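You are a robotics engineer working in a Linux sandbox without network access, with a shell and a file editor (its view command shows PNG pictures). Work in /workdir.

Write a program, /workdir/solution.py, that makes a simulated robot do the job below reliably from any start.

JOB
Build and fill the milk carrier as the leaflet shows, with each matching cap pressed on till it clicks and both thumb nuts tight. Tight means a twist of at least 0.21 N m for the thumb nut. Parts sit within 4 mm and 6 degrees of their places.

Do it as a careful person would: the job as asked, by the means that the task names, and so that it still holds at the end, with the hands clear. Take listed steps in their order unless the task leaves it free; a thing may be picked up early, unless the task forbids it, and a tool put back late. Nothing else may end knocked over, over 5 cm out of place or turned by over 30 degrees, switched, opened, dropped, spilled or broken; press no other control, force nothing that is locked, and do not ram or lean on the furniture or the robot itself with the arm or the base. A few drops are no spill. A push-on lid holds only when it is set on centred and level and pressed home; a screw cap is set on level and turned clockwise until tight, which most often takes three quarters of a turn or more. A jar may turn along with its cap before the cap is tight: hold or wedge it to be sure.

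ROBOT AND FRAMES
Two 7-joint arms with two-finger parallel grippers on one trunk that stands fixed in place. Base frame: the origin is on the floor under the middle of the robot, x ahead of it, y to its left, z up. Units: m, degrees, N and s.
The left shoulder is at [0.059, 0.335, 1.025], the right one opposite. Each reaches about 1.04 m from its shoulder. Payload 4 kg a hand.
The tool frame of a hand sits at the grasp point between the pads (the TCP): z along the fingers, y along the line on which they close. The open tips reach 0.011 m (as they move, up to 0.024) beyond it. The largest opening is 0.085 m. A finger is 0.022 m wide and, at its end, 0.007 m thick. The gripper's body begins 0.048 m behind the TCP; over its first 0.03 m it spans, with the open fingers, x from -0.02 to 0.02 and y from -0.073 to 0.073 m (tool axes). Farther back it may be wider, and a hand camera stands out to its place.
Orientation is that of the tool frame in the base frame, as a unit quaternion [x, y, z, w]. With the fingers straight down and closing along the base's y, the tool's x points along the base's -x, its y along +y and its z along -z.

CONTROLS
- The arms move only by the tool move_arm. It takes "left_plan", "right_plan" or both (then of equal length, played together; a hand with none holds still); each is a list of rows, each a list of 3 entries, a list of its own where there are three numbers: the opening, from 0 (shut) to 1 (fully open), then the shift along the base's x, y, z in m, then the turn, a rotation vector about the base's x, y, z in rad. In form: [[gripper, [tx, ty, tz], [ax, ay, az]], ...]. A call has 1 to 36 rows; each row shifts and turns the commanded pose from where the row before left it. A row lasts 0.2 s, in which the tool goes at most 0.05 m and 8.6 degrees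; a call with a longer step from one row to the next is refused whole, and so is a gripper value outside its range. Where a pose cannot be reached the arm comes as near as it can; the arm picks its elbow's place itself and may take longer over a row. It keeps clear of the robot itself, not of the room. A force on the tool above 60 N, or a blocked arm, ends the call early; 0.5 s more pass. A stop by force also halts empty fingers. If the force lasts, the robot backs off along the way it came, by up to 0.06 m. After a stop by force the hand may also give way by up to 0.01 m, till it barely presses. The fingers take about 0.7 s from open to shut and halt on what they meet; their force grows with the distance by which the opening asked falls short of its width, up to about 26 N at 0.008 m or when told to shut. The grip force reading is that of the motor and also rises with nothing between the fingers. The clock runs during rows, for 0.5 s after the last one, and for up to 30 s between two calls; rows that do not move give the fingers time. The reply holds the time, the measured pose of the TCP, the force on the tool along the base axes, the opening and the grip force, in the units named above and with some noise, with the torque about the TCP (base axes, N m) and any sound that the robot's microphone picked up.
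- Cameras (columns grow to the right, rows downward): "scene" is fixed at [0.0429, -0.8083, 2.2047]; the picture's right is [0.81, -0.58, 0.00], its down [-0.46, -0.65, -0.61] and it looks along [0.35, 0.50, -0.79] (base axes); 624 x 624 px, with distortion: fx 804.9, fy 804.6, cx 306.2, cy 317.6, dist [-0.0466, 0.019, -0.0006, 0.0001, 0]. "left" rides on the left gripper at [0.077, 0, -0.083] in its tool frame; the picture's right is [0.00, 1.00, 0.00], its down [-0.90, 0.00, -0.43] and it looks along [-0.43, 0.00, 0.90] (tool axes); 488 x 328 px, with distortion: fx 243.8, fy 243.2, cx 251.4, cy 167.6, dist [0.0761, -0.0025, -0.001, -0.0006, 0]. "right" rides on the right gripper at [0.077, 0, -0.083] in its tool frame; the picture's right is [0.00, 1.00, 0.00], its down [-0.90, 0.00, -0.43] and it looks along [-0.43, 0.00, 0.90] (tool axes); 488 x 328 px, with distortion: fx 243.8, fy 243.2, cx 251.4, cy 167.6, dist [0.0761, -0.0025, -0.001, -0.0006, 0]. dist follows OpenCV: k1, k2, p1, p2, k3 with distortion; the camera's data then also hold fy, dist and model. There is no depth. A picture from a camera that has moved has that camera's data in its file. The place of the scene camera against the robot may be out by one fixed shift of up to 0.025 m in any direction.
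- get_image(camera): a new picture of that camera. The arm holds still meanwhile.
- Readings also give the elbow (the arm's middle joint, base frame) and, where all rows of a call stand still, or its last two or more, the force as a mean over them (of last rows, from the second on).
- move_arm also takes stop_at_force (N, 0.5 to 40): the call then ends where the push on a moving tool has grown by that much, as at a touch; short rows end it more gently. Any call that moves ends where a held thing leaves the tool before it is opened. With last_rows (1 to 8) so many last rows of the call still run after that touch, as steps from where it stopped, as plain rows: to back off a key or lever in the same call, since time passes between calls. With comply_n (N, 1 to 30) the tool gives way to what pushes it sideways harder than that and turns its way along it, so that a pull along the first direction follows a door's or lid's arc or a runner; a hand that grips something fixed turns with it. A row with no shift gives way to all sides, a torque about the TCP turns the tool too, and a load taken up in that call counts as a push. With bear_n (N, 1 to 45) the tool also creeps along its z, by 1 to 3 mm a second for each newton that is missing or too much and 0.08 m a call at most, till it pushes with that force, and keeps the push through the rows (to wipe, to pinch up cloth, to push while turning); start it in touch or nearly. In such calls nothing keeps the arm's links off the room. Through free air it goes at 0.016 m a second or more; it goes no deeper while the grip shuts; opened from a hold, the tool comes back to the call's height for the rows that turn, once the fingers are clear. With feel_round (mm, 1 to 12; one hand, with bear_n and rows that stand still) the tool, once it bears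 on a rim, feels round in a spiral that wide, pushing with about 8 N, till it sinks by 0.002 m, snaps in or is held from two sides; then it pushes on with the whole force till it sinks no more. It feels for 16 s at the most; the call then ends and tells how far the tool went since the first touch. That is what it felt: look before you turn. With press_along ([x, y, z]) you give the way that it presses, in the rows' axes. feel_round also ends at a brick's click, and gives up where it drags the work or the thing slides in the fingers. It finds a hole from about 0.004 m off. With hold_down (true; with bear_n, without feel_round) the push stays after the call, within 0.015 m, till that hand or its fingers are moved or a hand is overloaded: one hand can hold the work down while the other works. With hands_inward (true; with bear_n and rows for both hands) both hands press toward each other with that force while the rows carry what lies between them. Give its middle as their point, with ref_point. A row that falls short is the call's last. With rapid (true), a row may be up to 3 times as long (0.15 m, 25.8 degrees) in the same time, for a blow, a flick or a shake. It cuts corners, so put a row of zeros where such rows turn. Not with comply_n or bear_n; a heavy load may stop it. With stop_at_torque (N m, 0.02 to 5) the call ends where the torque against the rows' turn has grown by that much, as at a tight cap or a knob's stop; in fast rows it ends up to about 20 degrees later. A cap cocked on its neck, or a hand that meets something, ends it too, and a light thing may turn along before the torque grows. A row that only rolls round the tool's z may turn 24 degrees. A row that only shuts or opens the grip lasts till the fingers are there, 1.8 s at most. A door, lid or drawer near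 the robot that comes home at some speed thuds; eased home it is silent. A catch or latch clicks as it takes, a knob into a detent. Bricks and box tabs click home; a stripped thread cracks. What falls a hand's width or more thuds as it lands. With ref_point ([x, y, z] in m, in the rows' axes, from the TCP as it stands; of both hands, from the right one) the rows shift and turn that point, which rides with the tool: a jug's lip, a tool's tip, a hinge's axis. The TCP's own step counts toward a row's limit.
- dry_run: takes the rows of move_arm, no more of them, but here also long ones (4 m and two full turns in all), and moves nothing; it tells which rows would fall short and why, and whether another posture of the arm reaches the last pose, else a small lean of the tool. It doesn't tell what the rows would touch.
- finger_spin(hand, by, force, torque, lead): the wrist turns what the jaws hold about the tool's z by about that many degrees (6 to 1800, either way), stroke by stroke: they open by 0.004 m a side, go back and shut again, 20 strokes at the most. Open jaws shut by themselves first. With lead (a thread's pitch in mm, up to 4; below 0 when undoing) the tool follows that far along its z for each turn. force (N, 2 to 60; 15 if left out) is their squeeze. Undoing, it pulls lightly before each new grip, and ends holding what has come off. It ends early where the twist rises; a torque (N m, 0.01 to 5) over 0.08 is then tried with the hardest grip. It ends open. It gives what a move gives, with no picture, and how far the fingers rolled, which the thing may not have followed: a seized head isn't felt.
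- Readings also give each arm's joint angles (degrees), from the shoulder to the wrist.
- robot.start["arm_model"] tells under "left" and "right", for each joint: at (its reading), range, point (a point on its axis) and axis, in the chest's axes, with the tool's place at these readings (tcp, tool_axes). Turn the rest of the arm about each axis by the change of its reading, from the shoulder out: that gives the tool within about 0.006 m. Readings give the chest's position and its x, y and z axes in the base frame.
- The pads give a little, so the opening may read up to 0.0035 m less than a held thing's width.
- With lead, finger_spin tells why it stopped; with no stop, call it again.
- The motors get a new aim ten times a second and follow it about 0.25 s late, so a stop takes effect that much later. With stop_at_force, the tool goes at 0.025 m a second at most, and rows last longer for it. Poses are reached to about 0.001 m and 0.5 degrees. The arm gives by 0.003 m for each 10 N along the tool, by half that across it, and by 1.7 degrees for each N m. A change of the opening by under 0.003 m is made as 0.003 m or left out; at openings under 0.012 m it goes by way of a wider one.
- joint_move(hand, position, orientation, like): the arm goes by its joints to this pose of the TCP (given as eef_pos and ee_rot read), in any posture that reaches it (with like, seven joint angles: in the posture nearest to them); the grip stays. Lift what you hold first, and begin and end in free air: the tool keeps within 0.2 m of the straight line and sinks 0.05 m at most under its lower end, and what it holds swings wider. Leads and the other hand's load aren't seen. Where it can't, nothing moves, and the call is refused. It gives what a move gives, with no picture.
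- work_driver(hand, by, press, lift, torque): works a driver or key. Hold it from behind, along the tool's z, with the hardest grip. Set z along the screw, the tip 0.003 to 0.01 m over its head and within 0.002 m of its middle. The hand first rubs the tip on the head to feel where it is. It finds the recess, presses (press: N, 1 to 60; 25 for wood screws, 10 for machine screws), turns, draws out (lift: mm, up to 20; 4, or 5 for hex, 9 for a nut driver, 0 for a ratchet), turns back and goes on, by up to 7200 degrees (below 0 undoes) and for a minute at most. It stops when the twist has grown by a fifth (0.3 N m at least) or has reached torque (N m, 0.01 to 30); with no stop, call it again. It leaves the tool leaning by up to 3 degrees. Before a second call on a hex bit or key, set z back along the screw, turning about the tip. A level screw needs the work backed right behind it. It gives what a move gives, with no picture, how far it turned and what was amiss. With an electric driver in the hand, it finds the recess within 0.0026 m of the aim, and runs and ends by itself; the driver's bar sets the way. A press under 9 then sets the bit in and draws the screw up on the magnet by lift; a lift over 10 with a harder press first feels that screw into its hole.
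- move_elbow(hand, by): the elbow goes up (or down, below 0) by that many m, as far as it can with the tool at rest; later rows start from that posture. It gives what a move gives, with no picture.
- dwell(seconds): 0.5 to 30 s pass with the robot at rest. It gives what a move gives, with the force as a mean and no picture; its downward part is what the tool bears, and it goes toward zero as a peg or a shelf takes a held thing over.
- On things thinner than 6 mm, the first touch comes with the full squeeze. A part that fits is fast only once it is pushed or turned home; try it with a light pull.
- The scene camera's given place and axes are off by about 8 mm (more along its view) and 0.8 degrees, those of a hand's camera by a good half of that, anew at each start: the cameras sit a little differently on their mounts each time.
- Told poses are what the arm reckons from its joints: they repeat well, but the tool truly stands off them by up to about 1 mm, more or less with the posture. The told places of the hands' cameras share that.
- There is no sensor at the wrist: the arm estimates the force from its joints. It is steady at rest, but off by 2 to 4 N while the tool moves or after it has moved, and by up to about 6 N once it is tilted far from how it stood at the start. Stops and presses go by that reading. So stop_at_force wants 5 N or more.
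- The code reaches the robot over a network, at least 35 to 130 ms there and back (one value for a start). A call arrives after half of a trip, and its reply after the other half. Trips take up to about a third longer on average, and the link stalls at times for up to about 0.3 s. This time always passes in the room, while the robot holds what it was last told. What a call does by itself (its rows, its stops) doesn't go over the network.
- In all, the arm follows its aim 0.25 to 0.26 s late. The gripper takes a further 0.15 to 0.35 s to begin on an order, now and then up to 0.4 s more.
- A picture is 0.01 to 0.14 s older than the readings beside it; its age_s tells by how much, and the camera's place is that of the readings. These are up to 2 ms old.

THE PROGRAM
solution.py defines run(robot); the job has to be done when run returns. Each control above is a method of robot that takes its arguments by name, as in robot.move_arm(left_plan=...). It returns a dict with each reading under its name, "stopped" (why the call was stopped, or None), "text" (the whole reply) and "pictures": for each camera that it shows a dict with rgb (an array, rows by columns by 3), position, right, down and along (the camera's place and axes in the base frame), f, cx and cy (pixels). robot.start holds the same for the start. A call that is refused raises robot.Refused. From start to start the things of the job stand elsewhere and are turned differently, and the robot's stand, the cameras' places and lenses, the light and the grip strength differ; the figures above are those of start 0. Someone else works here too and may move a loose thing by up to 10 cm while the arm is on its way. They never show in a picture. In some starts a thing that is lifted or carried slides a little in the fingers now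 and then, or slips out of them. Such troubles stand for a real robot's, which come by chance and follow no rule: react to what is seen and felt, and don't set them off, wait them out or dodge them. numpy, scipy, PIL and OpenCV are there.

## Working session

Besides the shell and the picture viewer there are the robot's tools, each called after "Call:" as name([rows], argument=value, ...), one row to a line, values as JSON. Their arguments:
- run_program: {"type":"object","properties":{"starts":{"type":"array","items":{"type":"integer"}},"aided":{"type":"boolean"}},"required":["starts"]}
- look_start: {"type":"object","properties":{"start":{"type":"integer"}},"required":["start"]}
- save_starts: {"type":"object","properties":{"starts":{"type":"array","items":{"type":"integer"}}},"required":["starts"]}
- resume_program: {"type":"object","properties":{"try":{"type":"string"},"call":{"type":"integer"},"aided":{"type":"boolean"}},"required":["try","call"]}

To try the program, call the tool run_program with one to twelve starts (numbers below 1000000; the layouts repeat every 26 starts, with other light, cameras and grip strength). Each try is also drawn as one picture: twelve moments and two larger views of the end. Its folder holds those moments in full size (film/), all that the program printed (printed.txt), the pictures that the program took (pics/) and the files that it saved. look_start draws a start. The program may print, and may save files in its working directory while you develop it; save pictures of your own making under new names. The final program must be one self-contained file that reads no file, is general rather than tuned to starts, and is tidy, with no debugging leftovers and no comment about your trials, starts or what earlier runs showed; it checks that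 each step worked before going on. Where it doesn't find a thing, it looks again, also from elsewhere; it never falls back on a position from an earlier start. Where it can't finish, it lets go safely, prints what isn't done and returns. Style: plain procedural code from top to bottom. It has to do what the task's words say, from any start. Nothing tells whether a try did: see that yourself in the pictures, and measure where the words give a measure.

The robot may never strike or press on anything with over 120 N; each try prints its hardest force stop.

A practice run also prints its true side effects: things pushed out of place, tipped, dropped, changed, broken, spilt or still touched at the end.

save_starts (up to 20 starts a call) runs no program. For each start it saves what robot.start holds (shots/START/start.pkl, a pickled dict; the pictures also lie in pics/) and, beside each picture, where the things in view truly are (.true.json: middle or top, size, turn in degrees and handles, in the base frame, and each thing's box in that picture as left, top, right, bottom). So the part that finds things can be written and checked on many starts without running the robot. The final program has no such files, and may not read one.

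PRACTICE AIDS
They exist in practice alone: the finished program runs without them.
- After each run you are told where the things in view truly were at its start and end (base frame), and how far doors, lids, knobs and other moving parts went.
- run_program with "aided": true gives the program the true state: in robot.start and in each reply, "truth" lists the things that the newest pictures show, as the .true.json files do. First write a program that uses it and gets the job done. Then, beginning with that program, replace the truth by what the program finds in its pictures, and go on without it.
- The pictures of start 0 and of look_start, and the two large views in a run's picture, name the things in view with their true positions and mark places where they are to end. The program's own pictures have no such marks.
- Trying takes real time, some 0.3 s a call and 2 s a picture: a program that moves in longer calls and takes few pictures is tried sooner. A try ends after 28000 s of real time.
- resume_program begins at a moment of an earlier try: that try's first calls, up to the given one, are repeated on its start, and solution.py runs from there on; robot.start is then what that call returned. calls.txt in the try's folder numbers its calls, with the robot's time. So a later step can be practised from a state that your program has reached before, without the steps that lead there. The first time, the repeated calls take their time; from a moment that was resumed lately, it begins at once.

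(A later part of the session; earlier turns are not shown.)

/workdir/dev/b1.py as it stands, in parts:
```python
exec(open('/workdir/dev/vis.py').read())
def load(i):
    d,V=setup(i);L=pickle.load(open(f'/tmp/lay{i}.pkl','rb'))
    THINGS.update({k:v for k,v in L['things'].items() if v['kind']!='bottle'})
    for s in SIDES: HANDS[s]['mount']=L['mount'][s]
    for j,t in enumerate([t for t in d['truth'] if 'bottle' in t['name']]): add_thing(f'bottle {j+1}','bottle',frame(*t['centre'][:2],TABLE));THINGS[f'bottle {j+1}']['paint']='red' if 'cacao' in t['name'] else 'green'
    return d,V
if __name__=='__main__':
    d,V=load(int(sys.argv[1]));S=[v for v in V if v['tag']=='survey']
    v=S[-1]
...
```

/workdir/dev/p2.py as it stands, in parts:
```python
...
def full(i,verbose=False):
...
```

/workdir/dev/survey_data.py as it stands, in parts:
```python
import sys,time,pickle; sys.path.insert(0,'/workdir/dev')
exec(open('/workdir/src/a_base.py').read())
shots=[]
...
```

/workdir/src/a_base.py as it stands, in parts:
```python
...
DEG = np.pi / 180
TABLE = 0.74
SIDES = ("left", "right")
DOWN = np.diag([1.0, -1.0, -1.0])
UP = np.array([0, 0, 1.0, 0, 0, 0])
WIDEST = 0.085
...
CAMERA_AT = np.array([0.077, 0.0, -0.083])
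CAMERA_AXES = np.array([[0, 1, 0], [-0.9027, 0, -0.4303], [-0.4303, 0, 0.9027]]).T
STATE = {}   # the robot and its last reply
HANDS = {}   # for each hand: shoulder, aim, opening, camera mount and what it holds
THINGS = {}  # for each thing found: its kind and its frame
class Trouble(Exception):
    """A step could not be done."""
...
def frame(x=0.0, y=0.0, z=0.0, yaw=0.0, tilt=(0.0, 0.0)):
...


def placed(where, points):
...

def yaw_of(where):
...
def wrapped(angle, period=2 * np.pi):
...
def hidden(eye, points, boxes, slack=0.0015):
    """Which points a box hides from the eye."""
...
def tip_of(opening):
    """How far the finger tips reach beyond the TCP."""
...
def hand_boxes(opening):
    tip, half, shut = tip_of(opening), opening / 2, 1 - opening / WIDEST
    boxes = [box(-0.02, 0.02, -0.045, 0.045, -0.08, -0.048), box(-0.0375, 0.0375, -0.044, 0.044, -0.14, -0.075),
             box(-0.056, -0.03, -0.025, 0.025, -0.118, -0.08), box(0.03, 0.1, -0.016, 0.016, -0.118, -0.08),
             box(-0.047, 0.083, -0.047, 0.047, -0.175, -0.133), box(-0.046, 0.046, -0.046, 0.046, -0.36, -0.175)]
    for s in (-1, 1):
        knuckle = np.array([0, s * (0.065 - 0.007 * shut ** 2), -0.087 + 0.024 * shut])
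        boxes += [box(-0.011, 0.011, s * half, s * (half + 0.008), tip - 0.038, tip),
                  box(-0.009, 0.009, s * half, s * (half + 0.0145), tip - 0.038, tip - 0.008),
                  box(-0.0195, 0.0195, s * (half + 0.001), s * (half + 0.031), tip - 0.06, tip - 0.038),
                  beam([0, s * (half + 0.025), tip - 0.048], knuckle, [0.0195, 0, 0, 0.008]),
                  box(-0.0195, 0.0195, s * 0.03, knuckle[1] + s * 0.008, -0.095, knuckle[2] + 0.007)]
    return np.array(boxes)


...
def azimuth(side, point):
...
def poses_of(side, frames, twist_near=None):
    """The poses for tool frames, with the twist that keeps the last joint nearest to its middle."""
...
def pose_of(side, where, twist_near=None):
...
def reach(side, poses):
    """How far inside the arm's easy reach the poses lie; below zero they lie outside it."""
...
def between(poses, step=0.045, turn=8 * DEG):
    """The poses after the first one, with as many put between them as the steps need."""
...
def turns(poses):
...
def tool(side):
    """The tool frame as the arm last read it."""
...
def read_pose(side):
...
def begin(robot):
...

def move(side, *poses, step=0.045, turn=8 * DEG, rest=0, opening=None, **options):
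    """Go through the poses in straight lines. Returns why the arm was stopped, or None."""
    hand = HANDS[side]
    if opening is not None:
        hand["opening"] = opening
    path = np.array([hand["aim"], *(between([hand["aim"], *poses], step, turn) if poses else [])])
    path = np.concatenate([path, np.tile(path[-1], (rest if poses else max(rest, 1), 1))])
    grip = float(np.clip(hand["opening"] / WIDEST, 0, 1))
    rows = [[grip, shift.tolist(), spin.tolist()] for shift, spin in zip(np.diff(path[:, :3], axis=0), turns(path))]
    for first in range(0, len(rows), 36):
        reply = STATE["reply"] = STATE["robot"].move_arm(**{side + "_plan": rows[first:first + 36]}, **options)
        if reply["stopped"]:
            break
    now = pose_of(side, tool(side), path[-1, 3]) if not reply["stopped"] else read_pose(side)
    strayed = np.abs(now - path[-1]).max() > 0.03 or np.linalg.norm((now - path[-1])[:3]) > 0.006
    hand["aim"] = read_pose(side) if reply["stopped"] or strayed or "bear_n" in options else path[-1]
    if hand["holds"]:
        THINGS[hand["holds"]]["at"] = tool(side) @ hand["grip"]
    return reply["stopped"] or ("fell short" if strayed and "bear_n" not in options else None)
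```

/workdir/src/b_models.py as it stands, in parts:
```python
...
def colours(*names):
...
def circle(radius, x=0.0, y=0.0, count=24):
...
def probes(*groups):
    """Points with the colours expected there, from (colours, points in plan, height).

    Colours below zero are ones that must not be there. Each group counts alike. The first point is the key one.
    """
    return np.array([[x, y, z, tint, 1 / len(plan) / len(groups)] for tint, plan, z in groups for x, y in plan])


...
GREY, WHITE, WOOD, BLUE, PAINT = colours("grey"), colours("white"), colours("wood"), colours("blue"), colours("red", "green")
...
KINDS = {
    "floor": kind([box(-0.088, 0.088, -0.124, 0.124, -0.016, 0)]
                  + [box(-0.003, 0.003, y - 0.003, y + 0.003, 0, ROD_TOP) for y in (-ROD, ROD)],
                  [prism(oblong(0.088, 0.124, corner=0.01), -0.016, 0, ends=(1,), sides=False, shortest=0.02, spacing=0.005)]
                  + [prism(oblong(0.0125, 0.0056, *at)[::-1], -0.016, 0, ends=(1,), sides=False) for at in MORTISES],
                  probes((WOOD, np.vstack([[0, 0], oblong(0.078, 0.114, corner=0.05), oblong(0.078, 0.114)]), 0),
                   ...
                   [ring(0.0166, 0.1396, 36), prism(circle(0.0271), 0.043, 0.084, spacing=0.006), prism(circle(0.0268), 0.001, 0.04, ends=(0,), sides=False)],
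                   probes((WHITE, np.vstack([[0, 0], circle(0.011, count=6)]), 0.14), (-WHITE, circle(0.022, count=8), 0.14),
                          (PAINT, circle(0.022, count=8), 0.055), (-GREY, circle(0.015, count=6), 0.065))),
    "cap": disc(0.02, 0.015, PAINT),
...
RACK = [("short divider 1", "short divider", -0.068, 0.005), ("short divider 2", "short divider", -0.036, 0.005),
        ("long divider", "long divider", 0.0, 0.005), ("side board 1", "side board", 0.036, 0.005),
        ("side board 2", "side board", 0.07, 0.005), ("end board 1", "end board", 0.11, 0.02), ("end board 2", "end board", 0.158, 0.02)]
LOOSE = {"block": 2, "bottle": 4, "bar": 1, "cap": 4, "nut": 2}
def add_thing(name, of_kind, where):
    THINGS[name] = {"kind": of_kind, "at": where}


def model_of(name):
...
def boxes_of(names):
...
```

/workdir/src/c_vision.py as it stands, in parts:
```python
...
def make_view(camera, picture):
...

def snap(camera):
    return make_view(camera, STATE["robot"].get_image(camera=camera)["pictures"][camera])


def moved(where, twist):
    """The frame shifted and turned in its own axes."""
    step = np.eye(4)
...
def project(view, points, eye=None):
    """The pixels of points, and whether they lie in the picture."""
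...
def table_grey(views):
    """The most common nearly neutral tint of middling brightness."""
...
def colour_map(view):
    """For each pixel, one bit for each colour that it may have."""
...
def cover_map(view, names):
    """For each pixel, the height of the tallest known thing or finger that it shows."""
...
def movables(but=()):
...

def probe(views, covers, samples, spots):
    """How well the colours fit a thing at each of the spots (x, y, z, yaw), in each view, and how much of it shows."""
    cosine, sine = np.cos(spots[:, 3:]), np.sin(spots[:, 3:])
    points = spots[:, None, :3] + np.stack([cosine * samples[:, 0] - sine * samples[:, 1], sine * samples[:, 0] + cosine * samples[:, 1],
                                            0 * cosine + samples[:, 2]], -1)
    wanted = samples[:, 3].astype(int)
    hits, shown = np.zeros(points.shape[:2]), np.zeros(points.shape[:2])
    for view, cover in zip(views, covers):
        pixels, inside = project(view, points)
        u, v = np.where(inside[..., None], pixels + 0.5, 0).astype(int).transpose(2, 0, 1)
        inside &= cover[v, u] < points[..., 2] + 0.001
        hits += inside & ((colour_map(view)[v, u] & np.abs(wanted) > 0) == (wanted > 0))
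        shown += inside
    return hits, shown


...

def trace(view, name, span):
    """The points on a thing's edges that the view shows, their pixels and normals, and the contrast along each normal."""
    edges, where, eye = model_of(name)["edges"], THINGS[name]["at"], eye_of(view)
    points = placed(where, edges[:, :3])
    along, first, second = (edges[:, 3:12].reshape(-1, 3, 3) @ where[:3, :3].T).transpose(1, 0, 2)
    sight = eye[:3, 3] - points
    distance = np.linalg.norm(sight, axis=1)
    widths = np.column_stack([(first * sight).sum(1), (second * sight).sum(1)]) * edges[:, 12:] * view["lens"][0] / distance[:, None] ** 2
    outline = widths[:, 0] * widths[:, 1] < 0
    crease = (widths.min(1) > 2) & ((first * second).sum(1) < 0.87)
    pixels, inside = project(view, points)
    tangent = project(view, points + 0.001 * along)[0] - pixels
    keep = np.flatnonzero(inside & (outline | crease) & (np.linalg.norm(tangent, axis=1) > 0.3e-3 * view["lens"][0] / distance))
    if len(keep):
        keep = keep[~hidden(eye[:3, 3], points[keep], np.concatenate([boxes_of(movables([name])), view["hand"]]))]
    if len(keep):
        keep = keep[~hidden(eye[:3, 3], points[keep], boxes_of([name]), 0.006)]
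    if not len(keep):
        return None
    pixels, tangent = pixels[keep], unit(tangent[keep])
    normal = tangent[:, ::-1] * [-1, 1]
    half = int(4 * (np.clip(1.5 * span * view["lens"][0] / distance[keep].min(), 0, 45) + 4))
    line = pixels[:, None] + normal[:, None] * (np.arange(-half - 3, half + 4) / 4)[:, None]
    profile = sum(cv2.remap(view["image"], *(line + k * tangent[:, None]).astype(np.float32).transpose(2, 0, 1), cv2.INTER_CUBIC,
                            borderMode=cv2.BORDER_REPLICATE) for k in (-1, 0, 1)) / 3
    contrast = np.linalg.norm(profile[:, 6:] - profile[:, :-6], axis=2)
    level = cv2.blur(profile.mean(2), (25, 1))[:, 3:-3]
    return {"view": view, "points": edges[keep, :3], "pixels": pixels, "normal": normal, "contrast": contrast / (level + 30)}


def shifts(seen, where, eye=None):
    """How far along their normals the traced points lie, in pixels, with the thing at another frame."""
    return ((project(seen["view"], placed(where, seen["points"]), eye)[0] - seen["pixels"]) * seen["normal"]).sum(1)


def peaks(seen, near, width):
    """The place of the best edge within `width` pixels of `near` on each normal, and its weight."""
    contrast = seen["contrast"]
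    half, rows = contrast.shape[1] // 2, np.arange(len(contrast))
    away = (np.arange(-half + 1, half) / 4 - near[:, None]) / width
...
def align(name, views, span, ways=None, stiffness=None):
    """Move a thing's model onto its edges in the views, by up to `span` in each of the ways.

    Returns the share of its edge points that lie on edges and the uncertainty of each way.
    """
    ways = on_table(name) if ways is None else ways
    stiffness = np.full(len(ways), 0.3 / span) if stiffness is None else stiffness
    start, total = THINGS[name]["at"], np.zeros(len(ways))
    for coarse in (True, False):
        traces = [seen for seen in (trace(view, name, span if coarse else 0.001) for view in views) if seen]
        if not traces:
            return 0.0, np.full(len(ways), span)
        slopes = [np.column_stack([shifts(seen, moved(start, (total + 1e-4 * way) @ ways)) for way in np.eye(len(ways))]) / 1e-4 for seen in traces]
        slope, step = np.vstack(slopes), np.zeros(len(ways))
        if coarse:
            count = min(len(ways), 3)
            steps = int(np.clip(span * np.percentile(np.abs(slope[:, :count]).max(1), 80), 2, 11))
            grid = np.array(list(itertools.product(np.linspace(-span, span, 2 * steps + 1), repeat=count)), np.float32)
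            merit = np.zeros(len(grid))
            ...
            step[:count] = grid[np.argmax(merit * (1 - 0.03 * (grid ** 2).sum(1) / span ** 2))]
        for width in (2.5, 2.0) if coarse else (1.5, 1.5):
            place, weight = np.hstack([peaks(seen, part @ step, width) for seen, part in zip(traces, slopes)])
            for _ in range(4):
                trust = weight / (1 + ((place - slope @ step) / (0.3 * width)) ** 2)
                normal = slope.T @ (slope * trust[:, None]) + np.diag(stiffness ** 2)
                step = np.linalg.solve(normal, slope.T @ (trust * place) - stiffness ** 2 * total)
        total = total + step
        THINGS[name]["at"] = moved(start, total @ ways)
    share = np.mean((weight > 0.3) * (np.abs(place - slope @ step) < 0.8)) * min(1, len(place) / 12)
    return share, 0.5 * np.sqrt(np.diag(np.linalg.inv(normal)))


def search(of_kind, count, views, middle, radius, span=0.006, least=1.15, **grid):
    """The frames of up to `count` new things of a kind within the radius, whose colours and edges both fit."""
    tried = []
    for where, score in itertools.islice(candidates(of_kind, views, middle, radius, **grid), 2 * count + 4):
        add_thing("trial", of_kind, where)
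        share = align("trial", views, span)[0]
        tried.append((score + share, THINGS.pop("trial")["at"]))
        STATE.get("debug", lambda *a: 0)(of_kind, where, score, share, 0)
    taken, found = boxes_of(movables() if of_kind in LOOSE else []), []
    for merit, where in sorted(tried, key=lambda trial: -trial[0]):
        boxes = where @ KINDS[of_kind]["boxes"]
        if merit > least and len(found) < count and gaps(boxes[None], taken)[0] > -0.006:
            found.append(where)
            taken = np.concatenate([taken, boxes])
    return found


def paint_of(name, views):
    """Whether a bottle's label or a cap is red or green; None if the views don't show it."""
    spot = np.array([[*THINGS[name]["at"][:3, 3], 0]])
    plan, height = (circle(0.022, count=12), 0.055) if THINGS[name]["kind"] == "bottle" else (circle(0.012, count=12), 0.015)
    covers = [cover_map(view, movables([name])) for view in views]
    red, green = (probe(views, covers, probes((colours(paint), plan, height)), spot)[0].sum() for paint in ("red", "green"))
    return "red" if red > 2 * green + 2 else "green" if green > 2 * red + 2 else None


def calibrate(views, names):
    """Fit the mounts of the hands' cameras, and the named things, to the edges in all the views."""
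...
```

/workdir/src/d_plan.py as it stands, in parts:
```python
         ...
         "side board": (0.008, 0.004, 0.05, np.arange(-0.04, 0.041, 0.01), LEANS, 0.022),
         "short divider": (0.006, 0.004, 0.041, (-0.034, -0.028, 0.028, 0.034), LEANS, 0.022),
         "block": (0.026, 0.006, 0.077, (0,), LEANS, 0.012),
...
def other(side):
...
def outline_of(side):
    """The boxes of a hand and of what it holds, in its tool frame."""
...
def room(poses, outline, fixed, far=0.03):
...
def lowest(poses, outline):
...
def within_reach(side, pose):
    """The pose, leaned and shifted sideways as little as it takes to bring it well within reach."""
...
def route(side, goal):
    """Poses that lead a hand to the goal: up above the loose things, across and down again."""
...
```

```bash
cd /workdir; python - <<'E'
s=open('src/a_base.py').read()
s=s.replace('''    tip, half, shut = tip_of(opening), opening / 2, 1 - opening / WIDEST
''','''    tip, half, swing = tip_of(opening), opening / 2, 0.8 * (1 - opening / WIDEST) - 0.119
''').replace('''np.array([0, s * (0.065 - 0.007 * shut ** 2), -0.087 + 0.024 * shut])''','''np.array([0, s * (0.0306 + 0.0317 * np.cos(swing)), -0.083 + 0.0317 * np.sin(swing)])''')
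s=s.replace("knuckle, [0.0195, 0, 0, 0.008]),","knuckle, [0.0195, 0, 0, 0.0075]),").replace("knuckle[1] + s * 0.008, -0.095","knuckle[1] + s * 0.0075, -0.095")
open('src/a_base.py','w').write(s)
s=open('src/d_plan.py').read()
s=s.replace('"short divider": (0.006, 0.004, 0.041, (-0.034, -0.028, 0.028, 0.034)','"short divider": (0.006, 0.003, 0.041, (-0.03, -0.024, 0.024, 0.03)')
open('src/d_plan.py','w').write(s)
E
cd dev; export OMP_NUM_THREADS=1; (python feas.py "[0.13]" 0 1 2 3 4 5 6 7 9 10 11 13 14  > /tmp/a.txt & python feas.py "[0.13]" 16 17 18 20 21 24 > /tmp/b.txt;  python feas.py "[None]" 8 12 19 22 23 25 15 >> /tmp/b.txt; wait); cat /tmp/a.txt /tmp/b.txt
```

```text
0 0.13 [0.61 0.02] moved 2 rackgap 30 l6/22 l3/21 | l10/20 | l10/23 l5/24 | l5/19 l5/19 | r5/24 r5/23 | r15/23 r5/24 r5/24 r15/22 | l5/17 r10/16 l5/16 ? | -- | r0/19 ? |
1 0.13 [ 0.61 -0.01] moved 3 rackgap 30 l6/22 l3/21 | l10/20 | l10/23 l5/24 | l5/19 l5/19 | r5/23 ? | r10/23 r5/24 r5/24 r15/22 | l5/17 r5/17 l5/16 ? | -- | r0/19 ? |
2 0.13 [ 0.61 -0.08] moved 2 rackgap 30 l15/21 l3/21 | l10/20 | l25/19 l5/24 | l5/19 l5/19 | r5/23 r0/23 | r5/23 r5/24 r5/24 r5/23 | l5/17 r10/16 l0/15 l25/15 | -- | ? ? |
3 0.13 [ 0.61 -0.09] moved 3 rackgap 30 l15/21 l3/21 | l10/21 | l20/17 l5/24 | l5/19 l5/19 | r5/23 ? | r5/23 r5/24 r5/24 r10/23 | l5/17 l15/15 l0/15 ? | -- | r0/19 ? |
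4 0.13 [ 0.61 -0.03] moved 2 rackgap 18 l6/22 l0/20 | l10/20 | l15/21 l5/24 | l5/19 l5/19 | -- ? | r10/23 r5/24 r5/24 r25/21 | l5/17 r5/17 l5/16 l5/17 | -- | r0/19 ? |
5 0.13 [0.61 0.04] moved 2 rackgap 30 l6/22 l3/21 | l10/20 | l5/24 l5/24 | l5/19 l5/19 | l5/24 -- | r20/22 r5/24 r5/24 r25/20 | l5/17 l5/16 ? ? | -- | r0/19 l0/19 |
6 0.13 [ 0.61 -0.03] moved 4 rackgap 29 l6/22 l3/21 | l10/20 | l15/22 l5/24 | l5/19 l5/19 | r5/24 ? | r10/23 r5/24 r5/24 r15/22 | l5/17 l15/15 ? ? | -- | r0/19 ? |
7 0.13 [ 0.61 -0.08] moved 4 rackgap 30 l15/21 l0/16 | l10/21 | l25/20 l5/24 | l5/19 l5/19 | r5/23 ? | r5/23 r5/24 r5/24 r20/22 | l5/17 r15/16 l-5/14 ? | -- | ? ? |
9 0.13 [ 0.61 -0.01] moved 2 rackgap 30 l6/22 l3/21 | l10/20 | l15/22 l5/24 | l5/19 l5/19 | r5/24 ? | r10/23 r5/24 r15/23 r35/17 | l5/17 r10/16 l10/16 ? | -- | r0/19 l0/19 |
10 0.13 [ 0.61 -0.08] moved 2 rackgap 21 l15/21 l-3/20 | l10/20 | l25/20 l5/24 | l5/19 l5/19 | r5/23 r15/22 | r5/23 r5/24 r5/24 r10/23 | l5/17 l25/14 ? ? | -- | r0/19 l0/19 |
11 0.13 [0.61 0.03] moved 2 rackgap 30 l6/22 l6/21 | l10/20 | l5/23 l5/24 | l5/19 l5/19 | r5/23 ? | r15/22 r15/22 r25/22 ? | l5/17 l10/16 l5/16 l5/17 | l45/9 | r0/19 -- |
13 0.13 [ 0.61 -0.08] moved 3 rackgap 30 l15/21 l0/17 | l10/21 | l25/20 l5/24 | l5/19 l5/19 | r5/24 r10/23 | r5/23 r5/24 r5/24 r15/22 | l5/17 r15/16 ? ? | -- | -- ? |
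14 0.13 [ 0.61 -0.09] moved 1 rackgap 30 l15/21 l0/12 | l10/21 | l25/18 l5/24 | l5/19 l5/19 | r5/23 r25/18 | r5/23 r5/24 r5/24 r20/22 | l5/17 r10/16 l0/15 ? | r45/10 | r0/19 l0/19 |
11.369264841079712
16 0.13 [ 0.61 -0.08] moved 1 rackgap 29 l15/21 l0/17 | l10/20 | l25/19 l5/24 | l5/19 l5/19 | r10/20 ? | r5/23 r5/24 r5/24 r20/22 | l5/17 r10/16 l5/17 l5/17 | -- | r0/19 -- |
17 0.13 [0.61 0.07] moved 3 rackgap 28 l6/22 l3/20 | l10/20 | l5/24 l5/24 | l5/19 l5/19 | r10/22 ? | l5/24 r10/23 r10/23 r5/23 | l5/17 l15/15 l25/14 ? | -- | -- ? |
18 0.13 [ 0.61 -0.1 ] moved 1 rackgap 30 l18/17 l3/21 | l10/20 | l25/17 l5/24 | l5/19 l5/19 | r5/23 r5/23 | r5/23 r5/23 r10/23 ? | r5/16 l25/14 l5/17 l30/14 | -- | -- -- |
20 0.13 [0.61 0.02] moved 2 rackgap 30 l6/22 l3/21 | l10/20 | l5/23 l5/24 | l5/19 l5/19 | r5/23 r5/23 | l10/23 r5/24 r5/24 r5/23 | l5/17 r5/17 l-5/14 ? | -- | -- ? |
21 0.13 [0.61 0.1 ] moved 3 rackgap 30 l6/22 l-3/20 | l10/20 | l5/23 l5/23 | l5/19 l5/19 | r15/22 ? | l5/24 r10/23 r10/23 r5/23 | l5/17 l5/16 l5/16 l5/17 | -- | ? ? |
24 0.13 [0.61 0.02] moved 3 rackgap 30 l6/22 l3/21 | l10/20 | l10/23 l5/24 | l5/19 l5/19 | l10/23 ? | r15/23 r5/24 r5/24 r10/23 | l5/17 r15/16 l10/16 ? | -- | -- ? |
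11.64223051071167
8 None [ 0.41 -0.59] moved 0 rackgap 26 r6/22 r3/21 | r10/20 | r5/23 r5/23 | r5/19 r0/18 | r-5/23 r-30/19 | r5/23 r5/23 r5/24 r5/23 | r5/17 r5/17 r5/17 r5/16 | r5/18 | r0/19 -- |
12 None [ 0.44 -0.62] moved 0 rackgap 30 r6/22 r-6/20 | r10/20 | r5/23 r5/23 | r5/19 r5/19 | r5/24 r-5/23 | r5/23 r5/23 r0/23 r-5/22 | r5/17 r5/17 r5/16 r0/16 | -- | r0/19 r0/19 |
19 None [ 0.4 -0.6] moved 0 rackgap 24 r6/22 r3/21 | r10/20 | r5/23 r5/23 | r5/19 r5/19 | r5/23 r5/23 | r5/23 r5/23 r5/23 r-10/22 | r5/16 r5/16 r5/16 r-5/15 | r5/18 | r0/19 -- |
22 None [ 0.43 -0.63] moved 0 rackgap 26 r6/22 r3/21 | r10/20 | r5/23 r5/23 | r5/19 r5/19 | r5/23 r10/22 | r5/23 r5/23 r5/24 r5/23 | r5/16 r5/16 r0/16 r-5/16 | r5/18 | r0/19 r0/18 |
23 None [ 0.4  -0.61] moved 0 rackgap 30 r6/22 r3/21 | r10/20 | r5/23 r5/23 | r5/19 r5/19 | r-15/22 r5/20 | r5/23 r5/23 r5/23 r5/23 | r5/17 r5/16 r5/16 r15/16 | r5/18 | -- -- |
25 None [ 0.42 -0.58] moved 0 rackgap 15 r6/22 r3/21 | r10/20 | r5/23 r5/23 | r5/19 r0/15 | r5/24 r5/23 | r5/23 r5/23 r5/24 r0/23 | r5/16 r5/17 r5/16 r0/16 | r0/17 | -- -- |
15 None [0.62 0.44] moved 0 rackgap 23 l6/22 l6/21 | l10/20 | l5/24 l5/24 | l5/19 l5/19 | l5/23 l5/23 | l5/24 l15/22 l25/21 l35/20 | l0/16 l-5/16 l-5/15 l0/16 | l5/19 | l0/19 l0/19 |
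17.898026704788208
```

```bash
cd /workdir; python - <<'E'
s=open('src/a_base.py').read()
a=s.index('def move(side')
s=s[:a]+'''def rows_for(side, path):
    grip = float(np.clip(HANDS[side]["opening"] / WIDEST, 0, 1))
    return [[grip, shift.tolist(), spin.tolist()] for shift, spin in zip(np.diff(path[:, :3], axis=0), turns(path))]


def take_reply(reply):
    STATE["reply"] = reply
    for side, hand in HANDS.items():
        if hand["holds"]:
            THINGS[hand["holds"]]["at"] = tool(side) @ hand["grip"]
    return reply


def play(paths, **options):
    """Lead each hand along its path of poses. Returns why the arms were stopped, or None."""
    plans = {side: rows_for(side, path) for side, path in paths.items()}
    for first in range(0, max(map(len, plans.values())), 36):
        stopped = take_reply(STATE["robot"].move_arm(**{side + "_plan": rows[first:first + 36] for side, rows in plans.items()}, **options))["stopped"]
        if stopped:
            break
    for side, path in paths.items():
        error = pose_of(side, tool(side), path[-1, 3]) - path[-1]
        if not stopped and "bear_n" not in options and (np.abs(error).max() > 0.04 or np.linalg.norm(error[:3]) > 0.007):
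            stopped = "fell short"
        HANDS[side]["aim"] = read_pose(side) if stopped or "bear_n" in options else path[-1]
    return stopped


def move(side, *poses, step=0.045, turn=8 * DEG, rest=0, opening=None, **options):
    """Go through the poses in straight lines and rest for some rows. Returns why the arm was stopped, or None."""
    hand = HANDS[side]
    if opening is not None:
        hand["opening"] = opening
    path = np.array([hand["aim"], *between([hand["aim"], *poses], step, turn)])
    return play({side: np.concatenate([path, np.tile(path[-1], (rest if poses else max(rest, 1), 1))])}, **options)
'''
open('src/a_base.py','w').write(s)

s=open('src/b_models.py').read()
s=s.replace('''probes((WHITE, np.vstack([[0, 0], circle(0.011, count=6)]), 0.14), (-WHITE, circle(0.022, count=8), 0.14),
                          (PAINT, circle(0.022, count=8), 0.055), (-GREY, circle(0.015, count=6), 0.065))),''',
'''probes((PAINT, [(0.026, 0), (0.023, -0.013), (0.023, 0.013)], 0.052), (PAINT, [(0.026, 0), (0.017, -0.019), (0.017, 0.019)], 0.075),
                          (-PAINT, [(0.027, 0)], 0.015), (-PAINT, [(0.025, 0), (0, -0.034), (0, 0.034)], 0.1),
                          (WHITE | GREY, circle(0.012, count=6), 0.14), (WHITE, circle(0.012, count=6), 0.14))),''')
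s=s.replace('''Each group counts alike. The first point is the key one.
''','''Each group counts alike. The first point is the key one.
    On round things, x points to the camera.
''')
s=s.replace('''    THINGS[name] = {"kind": of_kind, "at": where}
''','''    THINGS[name] = {"kind": of_kind, "at": where, "seated": False}


def members(name):
    """The floor carries the parts that are seated on it."""
    return [name] + [part for part, thing in THINGS.items() if name == "floor" and thing["seated"]]


def set_frame(name, where):
    shift = where @ np.linalg.inv(THINGS[name]["at"])
    for part in members(name):
        THINGS[part]["at"] = shift @ THINGS[part]["at"]
''')
open('src/b_models.py','w').write(s)

s=open('src/c_vision.py').read()
s=s.replace('''def snap(camera):
    return make_view(camera, STATE["robot"].get_image(camera=camera)["pictures"][camera])
''','''def snap(camera):
    view = make_view(camera, STATE["robot"].get_image(camera=camera)["pictures"][camera])
    if camera in SIDES and HANDS[camera]["holds"]:
        THINGS[HANDS[camera]["holds"]]["at"] = view["tool"] @ HANDS[camera]["grip"]
    return view
''')
a=s.index('def probe(');b=s.index('def trace(')
s=s[:a]+'''def probe(views, covers, samples, spots, is_round):
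    """For a thing at each of the spots (x, y, z, yaw): in how many views each sample has its colour, and in how many it shows."""
    wanted = samples[:, 3].astype(int)
    hits, shown = np.zeros((2, len(spots), len(samples)))
    for view, cover in zip(views, covers):
        away = view["told"][:2, 3] - spots[:, :2]
        turn = np.exp(1j * (np.arctan2(away[:, 1:], away[:, :1]) if is_round else spots[:, 3:])) * (samples[:, 0] + 1j * samples[:, 1])
        points = spots[:, None, :3] + np.stack([turn.real, turn.imag, 0 * turn.real + samples[:, 2]], -1)
        pixels, inside = project(view, points)
        u, v = np.where(inside[..., None], pixels + 0.5, 0).astype(int).transpose(2, 0, 1)
        inside &= cover[v, u] < points[..., 2] + 0.001
        hits += inside & ((colour_map(view)[v, u] & np.abs(wanted) > 0) == (wanted > 0))
        shown += inside
    return hits, shown


def candidates(of_kind, views, middle, radius, step=0.005, yaws=None):
    """Frames within the radius at which the colours fit this kind of thing, best first, with their scores."""
    model, covers = KINDS[of_kind], [cover_map(view, movables()) for view in views]
    samples, is_round = model["probes"], not model["symmetry"]
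    if yaws is None:
        yaws = np.arange(0, model["symmetry"] or 0.1, min(1.5 * step / model["radius"], 20 * DEG))
    grid = np.mgrid[-radius:radius:step, -radius:radius:step].reshape(2, -1).T
    grid = grid[np.linalg.norm(grid, axis=1) < radius] + middle[:2]
    grid = np.column_stack([grid, np.full(len(grid), model["height"]), np.full(len(grid), yaws[len(yaws) // 2])])
    hits, shown = probe(views, covers, samples[:1], grid, is_round)
    grid = grid[(hits[:, 0] > 0.3 * shown[:, 0]) | (of_kind == "table")]
    spots, scores = [], []
    for yaw in yaws:
        spots.append(np.column_stack([grid[:, :3], np.full(len(grid), yaw)]))
        hits, shown = probe(views, covers, samples, spots[-1], is_round)
        scores.append(((hits + 0.1) / (shown + 0.2)) @ samples[:, 4])
    spots, scores = np.vstack(spots), np.concatenate(scores)
    while len(spots) and scores.max() > 0.55:
        best = np.argmax(scores)
        yield frame(*spots[best]), scores[best]
        keep = np.linalg.norm((spots - spots[best])[:, :2], axis=1) > 0.025
        spots, scores = spots[keep], scores[keep]


'''+s[b:]
s=s.replace('''    return {"view": view, "points": edges[keep, :3], "pixels": pixels, "normal": normal, "contrast": contrast / (level + 30)}
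''','''    return {"view": view, "points": edges[keep, :3], "pixels": pixels, "normal": normal, "contrast": contrast / (level + 30)}


def trace_all(views, name, span):
    """The traces of a thing and of the boards that it carries, with their points in its own frame."""
    traces = []
    for view, part in itertools.product(views, members(name)):
        seen = trace(view, part, span) if part == name or THINGS[part]["kind"] not in LOOSE else None
        if seen:
            traces.append(dict(seen, points=placed(np.linalg.inv(THINGS[name]["at"]) @ THINGS[part]["at"], seen["points"])))
    return traces
''')
s=s.replace('''        traces = [seen for seen in (trace(view, name, span if coarse else 0.001) for view in views) if seen]
''','''        traces = trace_all(views, name, span if coarse else 0.001)
''')
s=s.replace('''        THINGS[name]["at"] = moved(start, total @ ways)
''','''        set_frame(name, moved(start, total @ ways))
''')
s=s.replace('''        STATE.get("debug", lambda *a: 0)(of_kind, where, score, share, 0)
''','')
s=s.replace('''    plan, height = (circle(0.022, count=12), 0.055) if THINGS[name]["kind"] == "bottle" else (circle(0.012, count=12), 0.015)
''','''    samples = model_of(name)["probes"]
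    samples = samples[samples[:, 3] == PAINT]
''').replace('''probe(views, covers, probes((colours(paint), plan, height)), spot)[0].sum() for paint in ("red", "green"))
    return "red" if red > 2 * green + 2 else "green" if green > 2 * red + 2 else None''','''probe(views, covers, samples * [1, 1, 1, colours(paint) / PAINT, 1], spot, True)[0].sum() for paint in ("red", "green"))
    return "red" if red > 2 * green + 1 else "green" if green > 2 * red + 1 else None''')
s=s.replace("wanted = samples[:, 3].astype(int)","wanted = samples[:, 3].round().astype(int)")
open('src/c_vision.py','w').write(s)
E
cat > src/e_look.py <<'E'


# ---------------------------------------------------------------- going places and looking

def go(side, goal, opening=None):
    """Travel to a pose through free air."""
    for _ in range(3):
        path = [pose for pose in route(side, goal) for _ in range(2)]
        stopped = move(side, *path, step=0.03 if HANDS[side]["holds"] else 0.045, opening=opening)
        if not stopped:
            return
        move(side, within_reach(side, HANDS[side]["aim"] + 0.02 * UP), step=0.01)
    raise Trouble(f"the {side} arm was held up: {stopped}")


def parking(side):
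    heading = azimuth(side, HANDS[side]["home"])
    return np.array([*(HANDS[side]["shoulder"][:2] + 0.38 * np.array([np.cos(heading), np.sin(heading)])), 1.1, heading, 0, -15 * DEG])


def park(side):
    if np.abs(HANDS[side]["aim"] - parking(side)).max() > 0.02:
        go(side, parking(side))


def travel(side, goal, opening=None):
    park(other(side))
    go(side, goal, opening)


def viewpoint(side, target, distance, heading, roll, lean, needed):
    """The pose nearest to the wanted one from which a hand's camera looks at the target, and how far off it is."""
    options = np.array(list(itertools.product(np.arange(0, 0.2, 0.025), np.array([0, -30, 30, -60, 60]) * DEG,
                                              np.array([0, -45, 45, -90, 90]) * DEG, np.arange(-30, 41, 5) * DEG)))
    frames = np.tile(np.eye(4), (len(options), 1, 1))
    frames[:, :3, :3] = Rotation.from_euler("ZYZ", [heading, -lean, roll] + options[:, [1, 3, 2]] * [1, -1, 1]).as_matrix() @ DOWN
    eyes = target - (distance + options[:, :1]) * (frames[:, :3, :3] @ CAMERA_AXES[:, 2])
    frames[:, :3, 3] = eyes - frames[:, :3, :3] @ CAMERA_AT
    poses, costs = poses_of(side, frames), np.abs(options) @ [6, 1, 1, 1.5]
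    outline, fixed = outline_of(side), boxes_of([name for name in THINGS if name != HANDS[side]["holds"]])
    good = (reach(side, poses) > 0.004) & (lowest(poses, outline) > STATE["ceiling"])
    for i in sorted(np.flatnonzero(good), key=costs.__getitem__)[:300]:
        if room(poses[i], outline, fixed)[0] > 0.025 and not (needed and hidden(eyes[i], target[None], boxes_of(needed), 0.004)[0]):
            return poses[i], costs[i]
    return None, np.inf


def watch(target, distance, heading=None, roll=0.0, lean=26 * DEG, sides=None, past=()):
    """A list with a view of the target, past the named things, from the hand that does it best; empty if none can."""
    options = []
    for side in sides or STATE["sides"]:
        pose, cost = viewpoint(side, target, distance, azimuth(side, target) if heading is None else heading, roll, lean, list(past))
        options.append((cost + np.linalg.norm(target - HANDS[side]["shoulder"]), side, pose))
    _, side, pose = min(options, key=lambda option: option[0])
    if pose is None:
        return []
    travel(side, pose, None if HANDS[side]["holds"] else 0.0)
    return [snap(side)]


def by_distance(point, sides=SIDES):
    return sorted(sides, key=lambda side: np.linalg.norm(point[:3] - HANDS[side]["shoulder"]))


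def learn_grey(views):
    for side in {view["camera"] for view in views}:
        STATE[side + " grey"] = table_grey([view for view in views if view["camera"] == side])
    for view in views:
        view.pop("colours", None)


def find_floor():
    """Look where the scene camera is aimed, and then around there, for the carrier's floor."""
    scene = STATE["robot"].start["pictures"]["scene"]
    position, along = np.array(scene["position"]), np.array(scene["along"])
    middle = position + along * (TABLE - position[2]) / along[2]
    ahead, views = frame(*middle, np.arctan2(middle[1], middle[0])), []
    for offset in ((0, 0), (-0.05, -0.15), (-0.05, 0.15), (0.1, 0), (0, -0.3)):
        target = placed(ahead, [*offset, 0])
        views += watch(target, 0.45, sides=by_distance(target)[:1])
        found = search("floor", 1, views[-2:], target, 0.4, span=0.012, least=1.2, step=0.01)
        if found:
            flip = abs(wrapped(yaw_of(found[0]) - yaw_of(ahead))) > np.pi / 2
            add_thing("floor", "floor", found[0] @ frame(yaw=np.pi * flip))
            return views
    raise Trouble("the carrier's floor was not found")


def find_fixed(of_kind, views, middle, radius, **options):
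    """Find a large thing, with more views of where it should be if these don't show it."""
    for distance, roll in ((0.45, 0), (0.5, 40 * DEG), (0.5, -40 * DEG), (None, None)):
        found = search(of_kind, 1, views, middle, radius, span=0.012, least=0.85, **options)
        if found:
            return add_thing(of_kind, of_kind, found[0])
        views += watch(middle, distance, roll=roll) if distance else []
    raise Trouble(f"the {of_kind} was not found")


def find_loose(views):
    """Add the loose things that are still missing and that the views show. Returns whether all are known."""
    middle = placed(THINGS["table"]["at"], [0.25, -0.55, 0])
    for of_kind, count in LOOSE.items():
        missing = [name for name in (f"{of_kind} {k + 1}" for k in range(count)) if name not in THINGS]
        for name, where in zip(missing, search(of_kind, len(missing), views, middle, 0.62, least=1.35) if missing else []):
            add_thing(name, of_kind, where)
            if of_kind in ("bottle", "cap"):
                THINGS[name]["paint"] = paint_of(name, views)
                if not THINGS[name]["paint"]:
                    del THINGS[name]
    return sum(thing["kind"] in LOOSE for thing in THINGS.values()) == sum(LOOSE.values())


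def survey():
    """Find everything on the table, and learn how the hands' cameras sit."""
    STATE.update(ceiling=TABLE + 0.25, sides=SIDES)
    for side in SIDES:
        move(side, np.array([*HANDS[side]["aim"][:2], 1.1, *HANDS[side]["aim"][3:]]), parking(side), opening=0.0)
    views = find_floor()
    middle = THINGS["floor"]["at"][:3, 3]
    STATE["sides"] = [side for side in SIDES if np.linalg.norm(middle - HANDS[side]["shoulder"]) < 0.92] or by_distance(middle)[:1]
    for side, (roll, lean) in itertools.product(STATE["sides"], ((-80, 15), (0, 26), (80, 15))):
        views += watch(middle, 0.36, roll=roll * DEG, lean=lean * DEG, sides=[side])
    views = [view for view in views if view["camera"] in STATE["sides"]]
    learn_grey(views)
    calibrate(views, ["floor"])
    find_fixed("rack", views, middle, 0.45, step=0.008)
    for name, of_kind, y, z in RACK:
        add_thing(name, of_kind, THINGS["rack"]["at"] @ frame(0, y, z))
    away = THINGS["rack"]["at"][:3, 3] - middle
    ahead = frame(*middle[:2], TABLE, np.arctan2(-away[0], away[1]))
    for y in (0.12, 0.36):
        views += watch(placed(ahead, [-0.1, y, 0]), 0.45, yaw_of(ahead))
    find_fixed("table", views, placed(ahead, [-0.22, 0.58, 0]), 0.25, step=0.012, yaws=yaw_of(ahead) + np.arange(-24, 25, 1.5) * DEG)
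    table = THINGS["table"]["at"]
    for x, y, lean in ((0.14, -0.12, 26), (0.3, -0.15, 35), (0.3, -0.5, 35), (0.1, -0.6, 26), (0.3, -0.85, 35), (0.1, -0.9, 26)):
        views += watch(placed(table, [x, y, 0]), 0.45, yaw_of(table), lean=lean * DEG)
    learn_grey(views)
    find_fixed("leaflet", views, placed(ahead, [0.22, 0, 0]), 0.25, step=0.008, yaws=yaw_of(table) + np.arange(-30, 31, 2) * DEG)
    for name, *_ in RACK[::-1]:
        align(name, views, 0.003)
    STATE["ceiling"] = CRUISE
    for roll in (50 * DEG, -50 * DEG, None):
        if find_loose(views):
            return
        for x, y in itertools.product((0.12, 0.35), (-0.12, -0.4, -0.7, -0.95)) if roll else ():
            views += watch(placed(table, [x, y, 0]), 0.4, roll=roll)
    raise Trouble("some of the parts were not found")
E
cat > dev/hooks.py <<'E'
# development hooks, exec'd after src in the same namespace
import time,pickle,os,sys,traceback
np.set_printoptions(precision=4,suppress=True,linewidth=200)
LOG=open('log.txt','w',buffering=1)
CALLS=[0];PICS=[0];VIEWS=[]
def log(*a): print(f"[{CALLS[0]} t{STATE['reply'].get('clock',0):.0f} p{PICS[0]}]",*a,file=LOG)
def r3(x,n=1): return np.round(np.asarray(x,float),n).tolist()
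def fr(f): return f"{r3(f[:3,3]*1000)} rot{r3(Rotation.from_matrix(f[:3,:3]).as_rotvec()/DEG)}"
class Spy:
    def __init__(s,r): s._r=r;s.start=r.start;s.Refused=r.Refused
    def __getattr__(s,n):
        f=getattr(s._r,n)
        def g(**k):
            t=time.time();rep=f(**k);CALLS[0]+=1
            if n=='get_image': PICS[0]+=1
            else:
                opts={a:b for a,b in k.items() if 'plan' not in a};sides=[h for h in SIDES if h+'_plan' in k or k.get('hand')==h]
                extra={a:b for a,b in rep.items() if not a.startswith(('left_','right_','chest')) and a not in('text','pictures','truth','clock','stopped')}
                for h in sides:
                    w=''
                    if 'table' in THINGS: w=f"wall {-placed(np.linalg.inv(THINGS['table']['at']),rep[h+'_elbow'])[1]:.2f}"
                    print(f"   [{CALLS[0]} t{rep['clock']:.0f}] {n} {h} {len(k.get(h+'_plan',[]))} {opts} pos{r3(np.array(rep[h+'_eef_pos'])*1000)} F{r3(rep[h+'_ft_force'])} op{rep[h+'_opening']*1000:.1f} j7 {rep[h+'_joint angles'][6]} ez{rep[h+'_elbow'][2]:.2f} {w} {rep['stopped'] or ''} {extra or ''}",file=LOG)
            if 'truth' in rep: STATE['truth']=rep['truth']
            return rep
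        return g
def overlay(v,names=None,z=2):
    im=cv2.resize(np.clip(v['image'][:,:,::-1]*1.2,0,255).astype(np.uint8),None,fx=z,fy=z,interpolation=cv2.INTER_CUBIC)
    for n in names or THINGS:
        s=trace(v,n,0.001)
        if not s: continue
        pl,w=peaks(s,np.zeros(len(s['pixels'])),1.5)
        for p,a,b in zip(s['pixels'],pl,w):
            cv2.circle(im,tuple((((p+.5)*z-.5)*16).astype(int).tolist()),14,(0,255,0) if b>.3 and abs(a)<.8 else (255,0,255),-1,cv2.LINE_AA,4)
    return im
def state():
    import copy
    return copy.deepcopy({'things':THINGS,'hands':HANDS,'state':{k:v for k,v in STATE.items() if k not in('robot','reply')},'calls':CALLS[0],'pics':PICS[0]})
def checkpoint(tag=''):
    os.makedirs('ck',exist_ok=True);pickle.dump(state(),open(f'ck/{CALLS[0]}.pkl','wb'));log('CHECKPOINT',CALLS[0],tag)
def restore(robot,path):
    c=pickle.load(open(path,'rb'));STATE.clear();STATE.update(c['state'],robot=robot,reply=robot.start);THINGS.clear();THINGS.update(c['things']);HANDS.update(c['hands']);CALLS[0]=c['calls'];PICS[0]=c['pics']
_snap=snap
def snap(camera):
    v=_snap(camera);v['n']=PICS[0];os.makedirs('v',exist_ok=True)
    pickle.dump((dict(v,image=v['image'].astype(np.uint8)),state()),open(f"v/{PICS[0]}.pkl",'wb'));return v
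def wrap(name,before=None,after=None):
    if name not in globals(): return
    f=globals()[name]
    def g(*a,**k):
        c=before(*a,**k) if before else None;t=time.process_time()
        r=f(*a,**k)
        if after: after(r,c,time.process_time()-t,*a,**k)
        return r
    globals()[name]=g
def _al(r,c,t,name,views,span,*a,**k):
    if name!='trial' and len(views)<3 and STATE.get('ceiling')==CRUISE: log('align',name,[v.get('n') for v in views],span,'share %.2f'%r[0],'sig',r3(r[1]*1000,2),'d',fr(np.linalg.inv(c)@THINGS[name]['at']))
wrap('align',lambda name,*a,**k:THINGS[name]['at'].copy(),_al)
wrap('search',None,lambda r,c,t,k,n,*a,**kw:log('search',k,n,[r3(w[:2,3]*1000,0) for w in r],'%.1fs'%t))
wrap('plan',None,lambda r,c,t,n,*a,**kw:log('plan',n,r and (r['side'],round(r['merit']*1000,1),'grip',fr(r['grip'])),'%.1fs'%t))
wrap('route',None,lambda r,c,t,*a:log('route %.1fs'%t) if t>1.5 else 0)
wrap('calibrate',None,lambda r,c,t,*a:log('mounts',[r3(HANDS[s]['mount']*1000) for s in SIDES]))
def truth_errors():
    out=[]
    for t in STATE.get('truth',STATE['robot'].start.get('truth',[])):
        for key,k in (('floor','floor'),('end b','end board'),('side b','side board'),('long','long divider'),('short','short divider'),('block','block'),('bottle','bottle'),('bar','bar'),('nut','nut')):
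            if key in t['name']:
                c=[(placed(T['at'],[0,0.003 if k=='end board' else 0,0])[:2]-t['centre'][:2])*1000 for T in THINGS.values() if T['kind']==k]
                out.append(round(float(min(np.linalg.norm(c,axis=1))),1) if c else None)
    return out
E
cat > dev/head.py <<'E'
import glob
for _f in sorted(glob.glob('/workdir/src/*.py'))+['/workdir/dev/hooks.py']: exec(compile(open(_f).read(),_f,'exec'))
E
cat > solution.py <<'E'
exec(open('/workdir/dev/head.py').read())
def run(robot):
    robot=Spy(robot);begin(robot);STATE['truth']=robot.start['truth'];T=robot.start['truth']
    try: survey()
    except Exception: print(traceback.format_exc()[-600:])
    STATE['truth']=T;checkpoint()
    print(CALLS,PICS,round(time.process_time()),truth_errors(),[t['paint'][0] for t in THINGS.values() if 'paint' in t])
E
```

```text
(no output)
```

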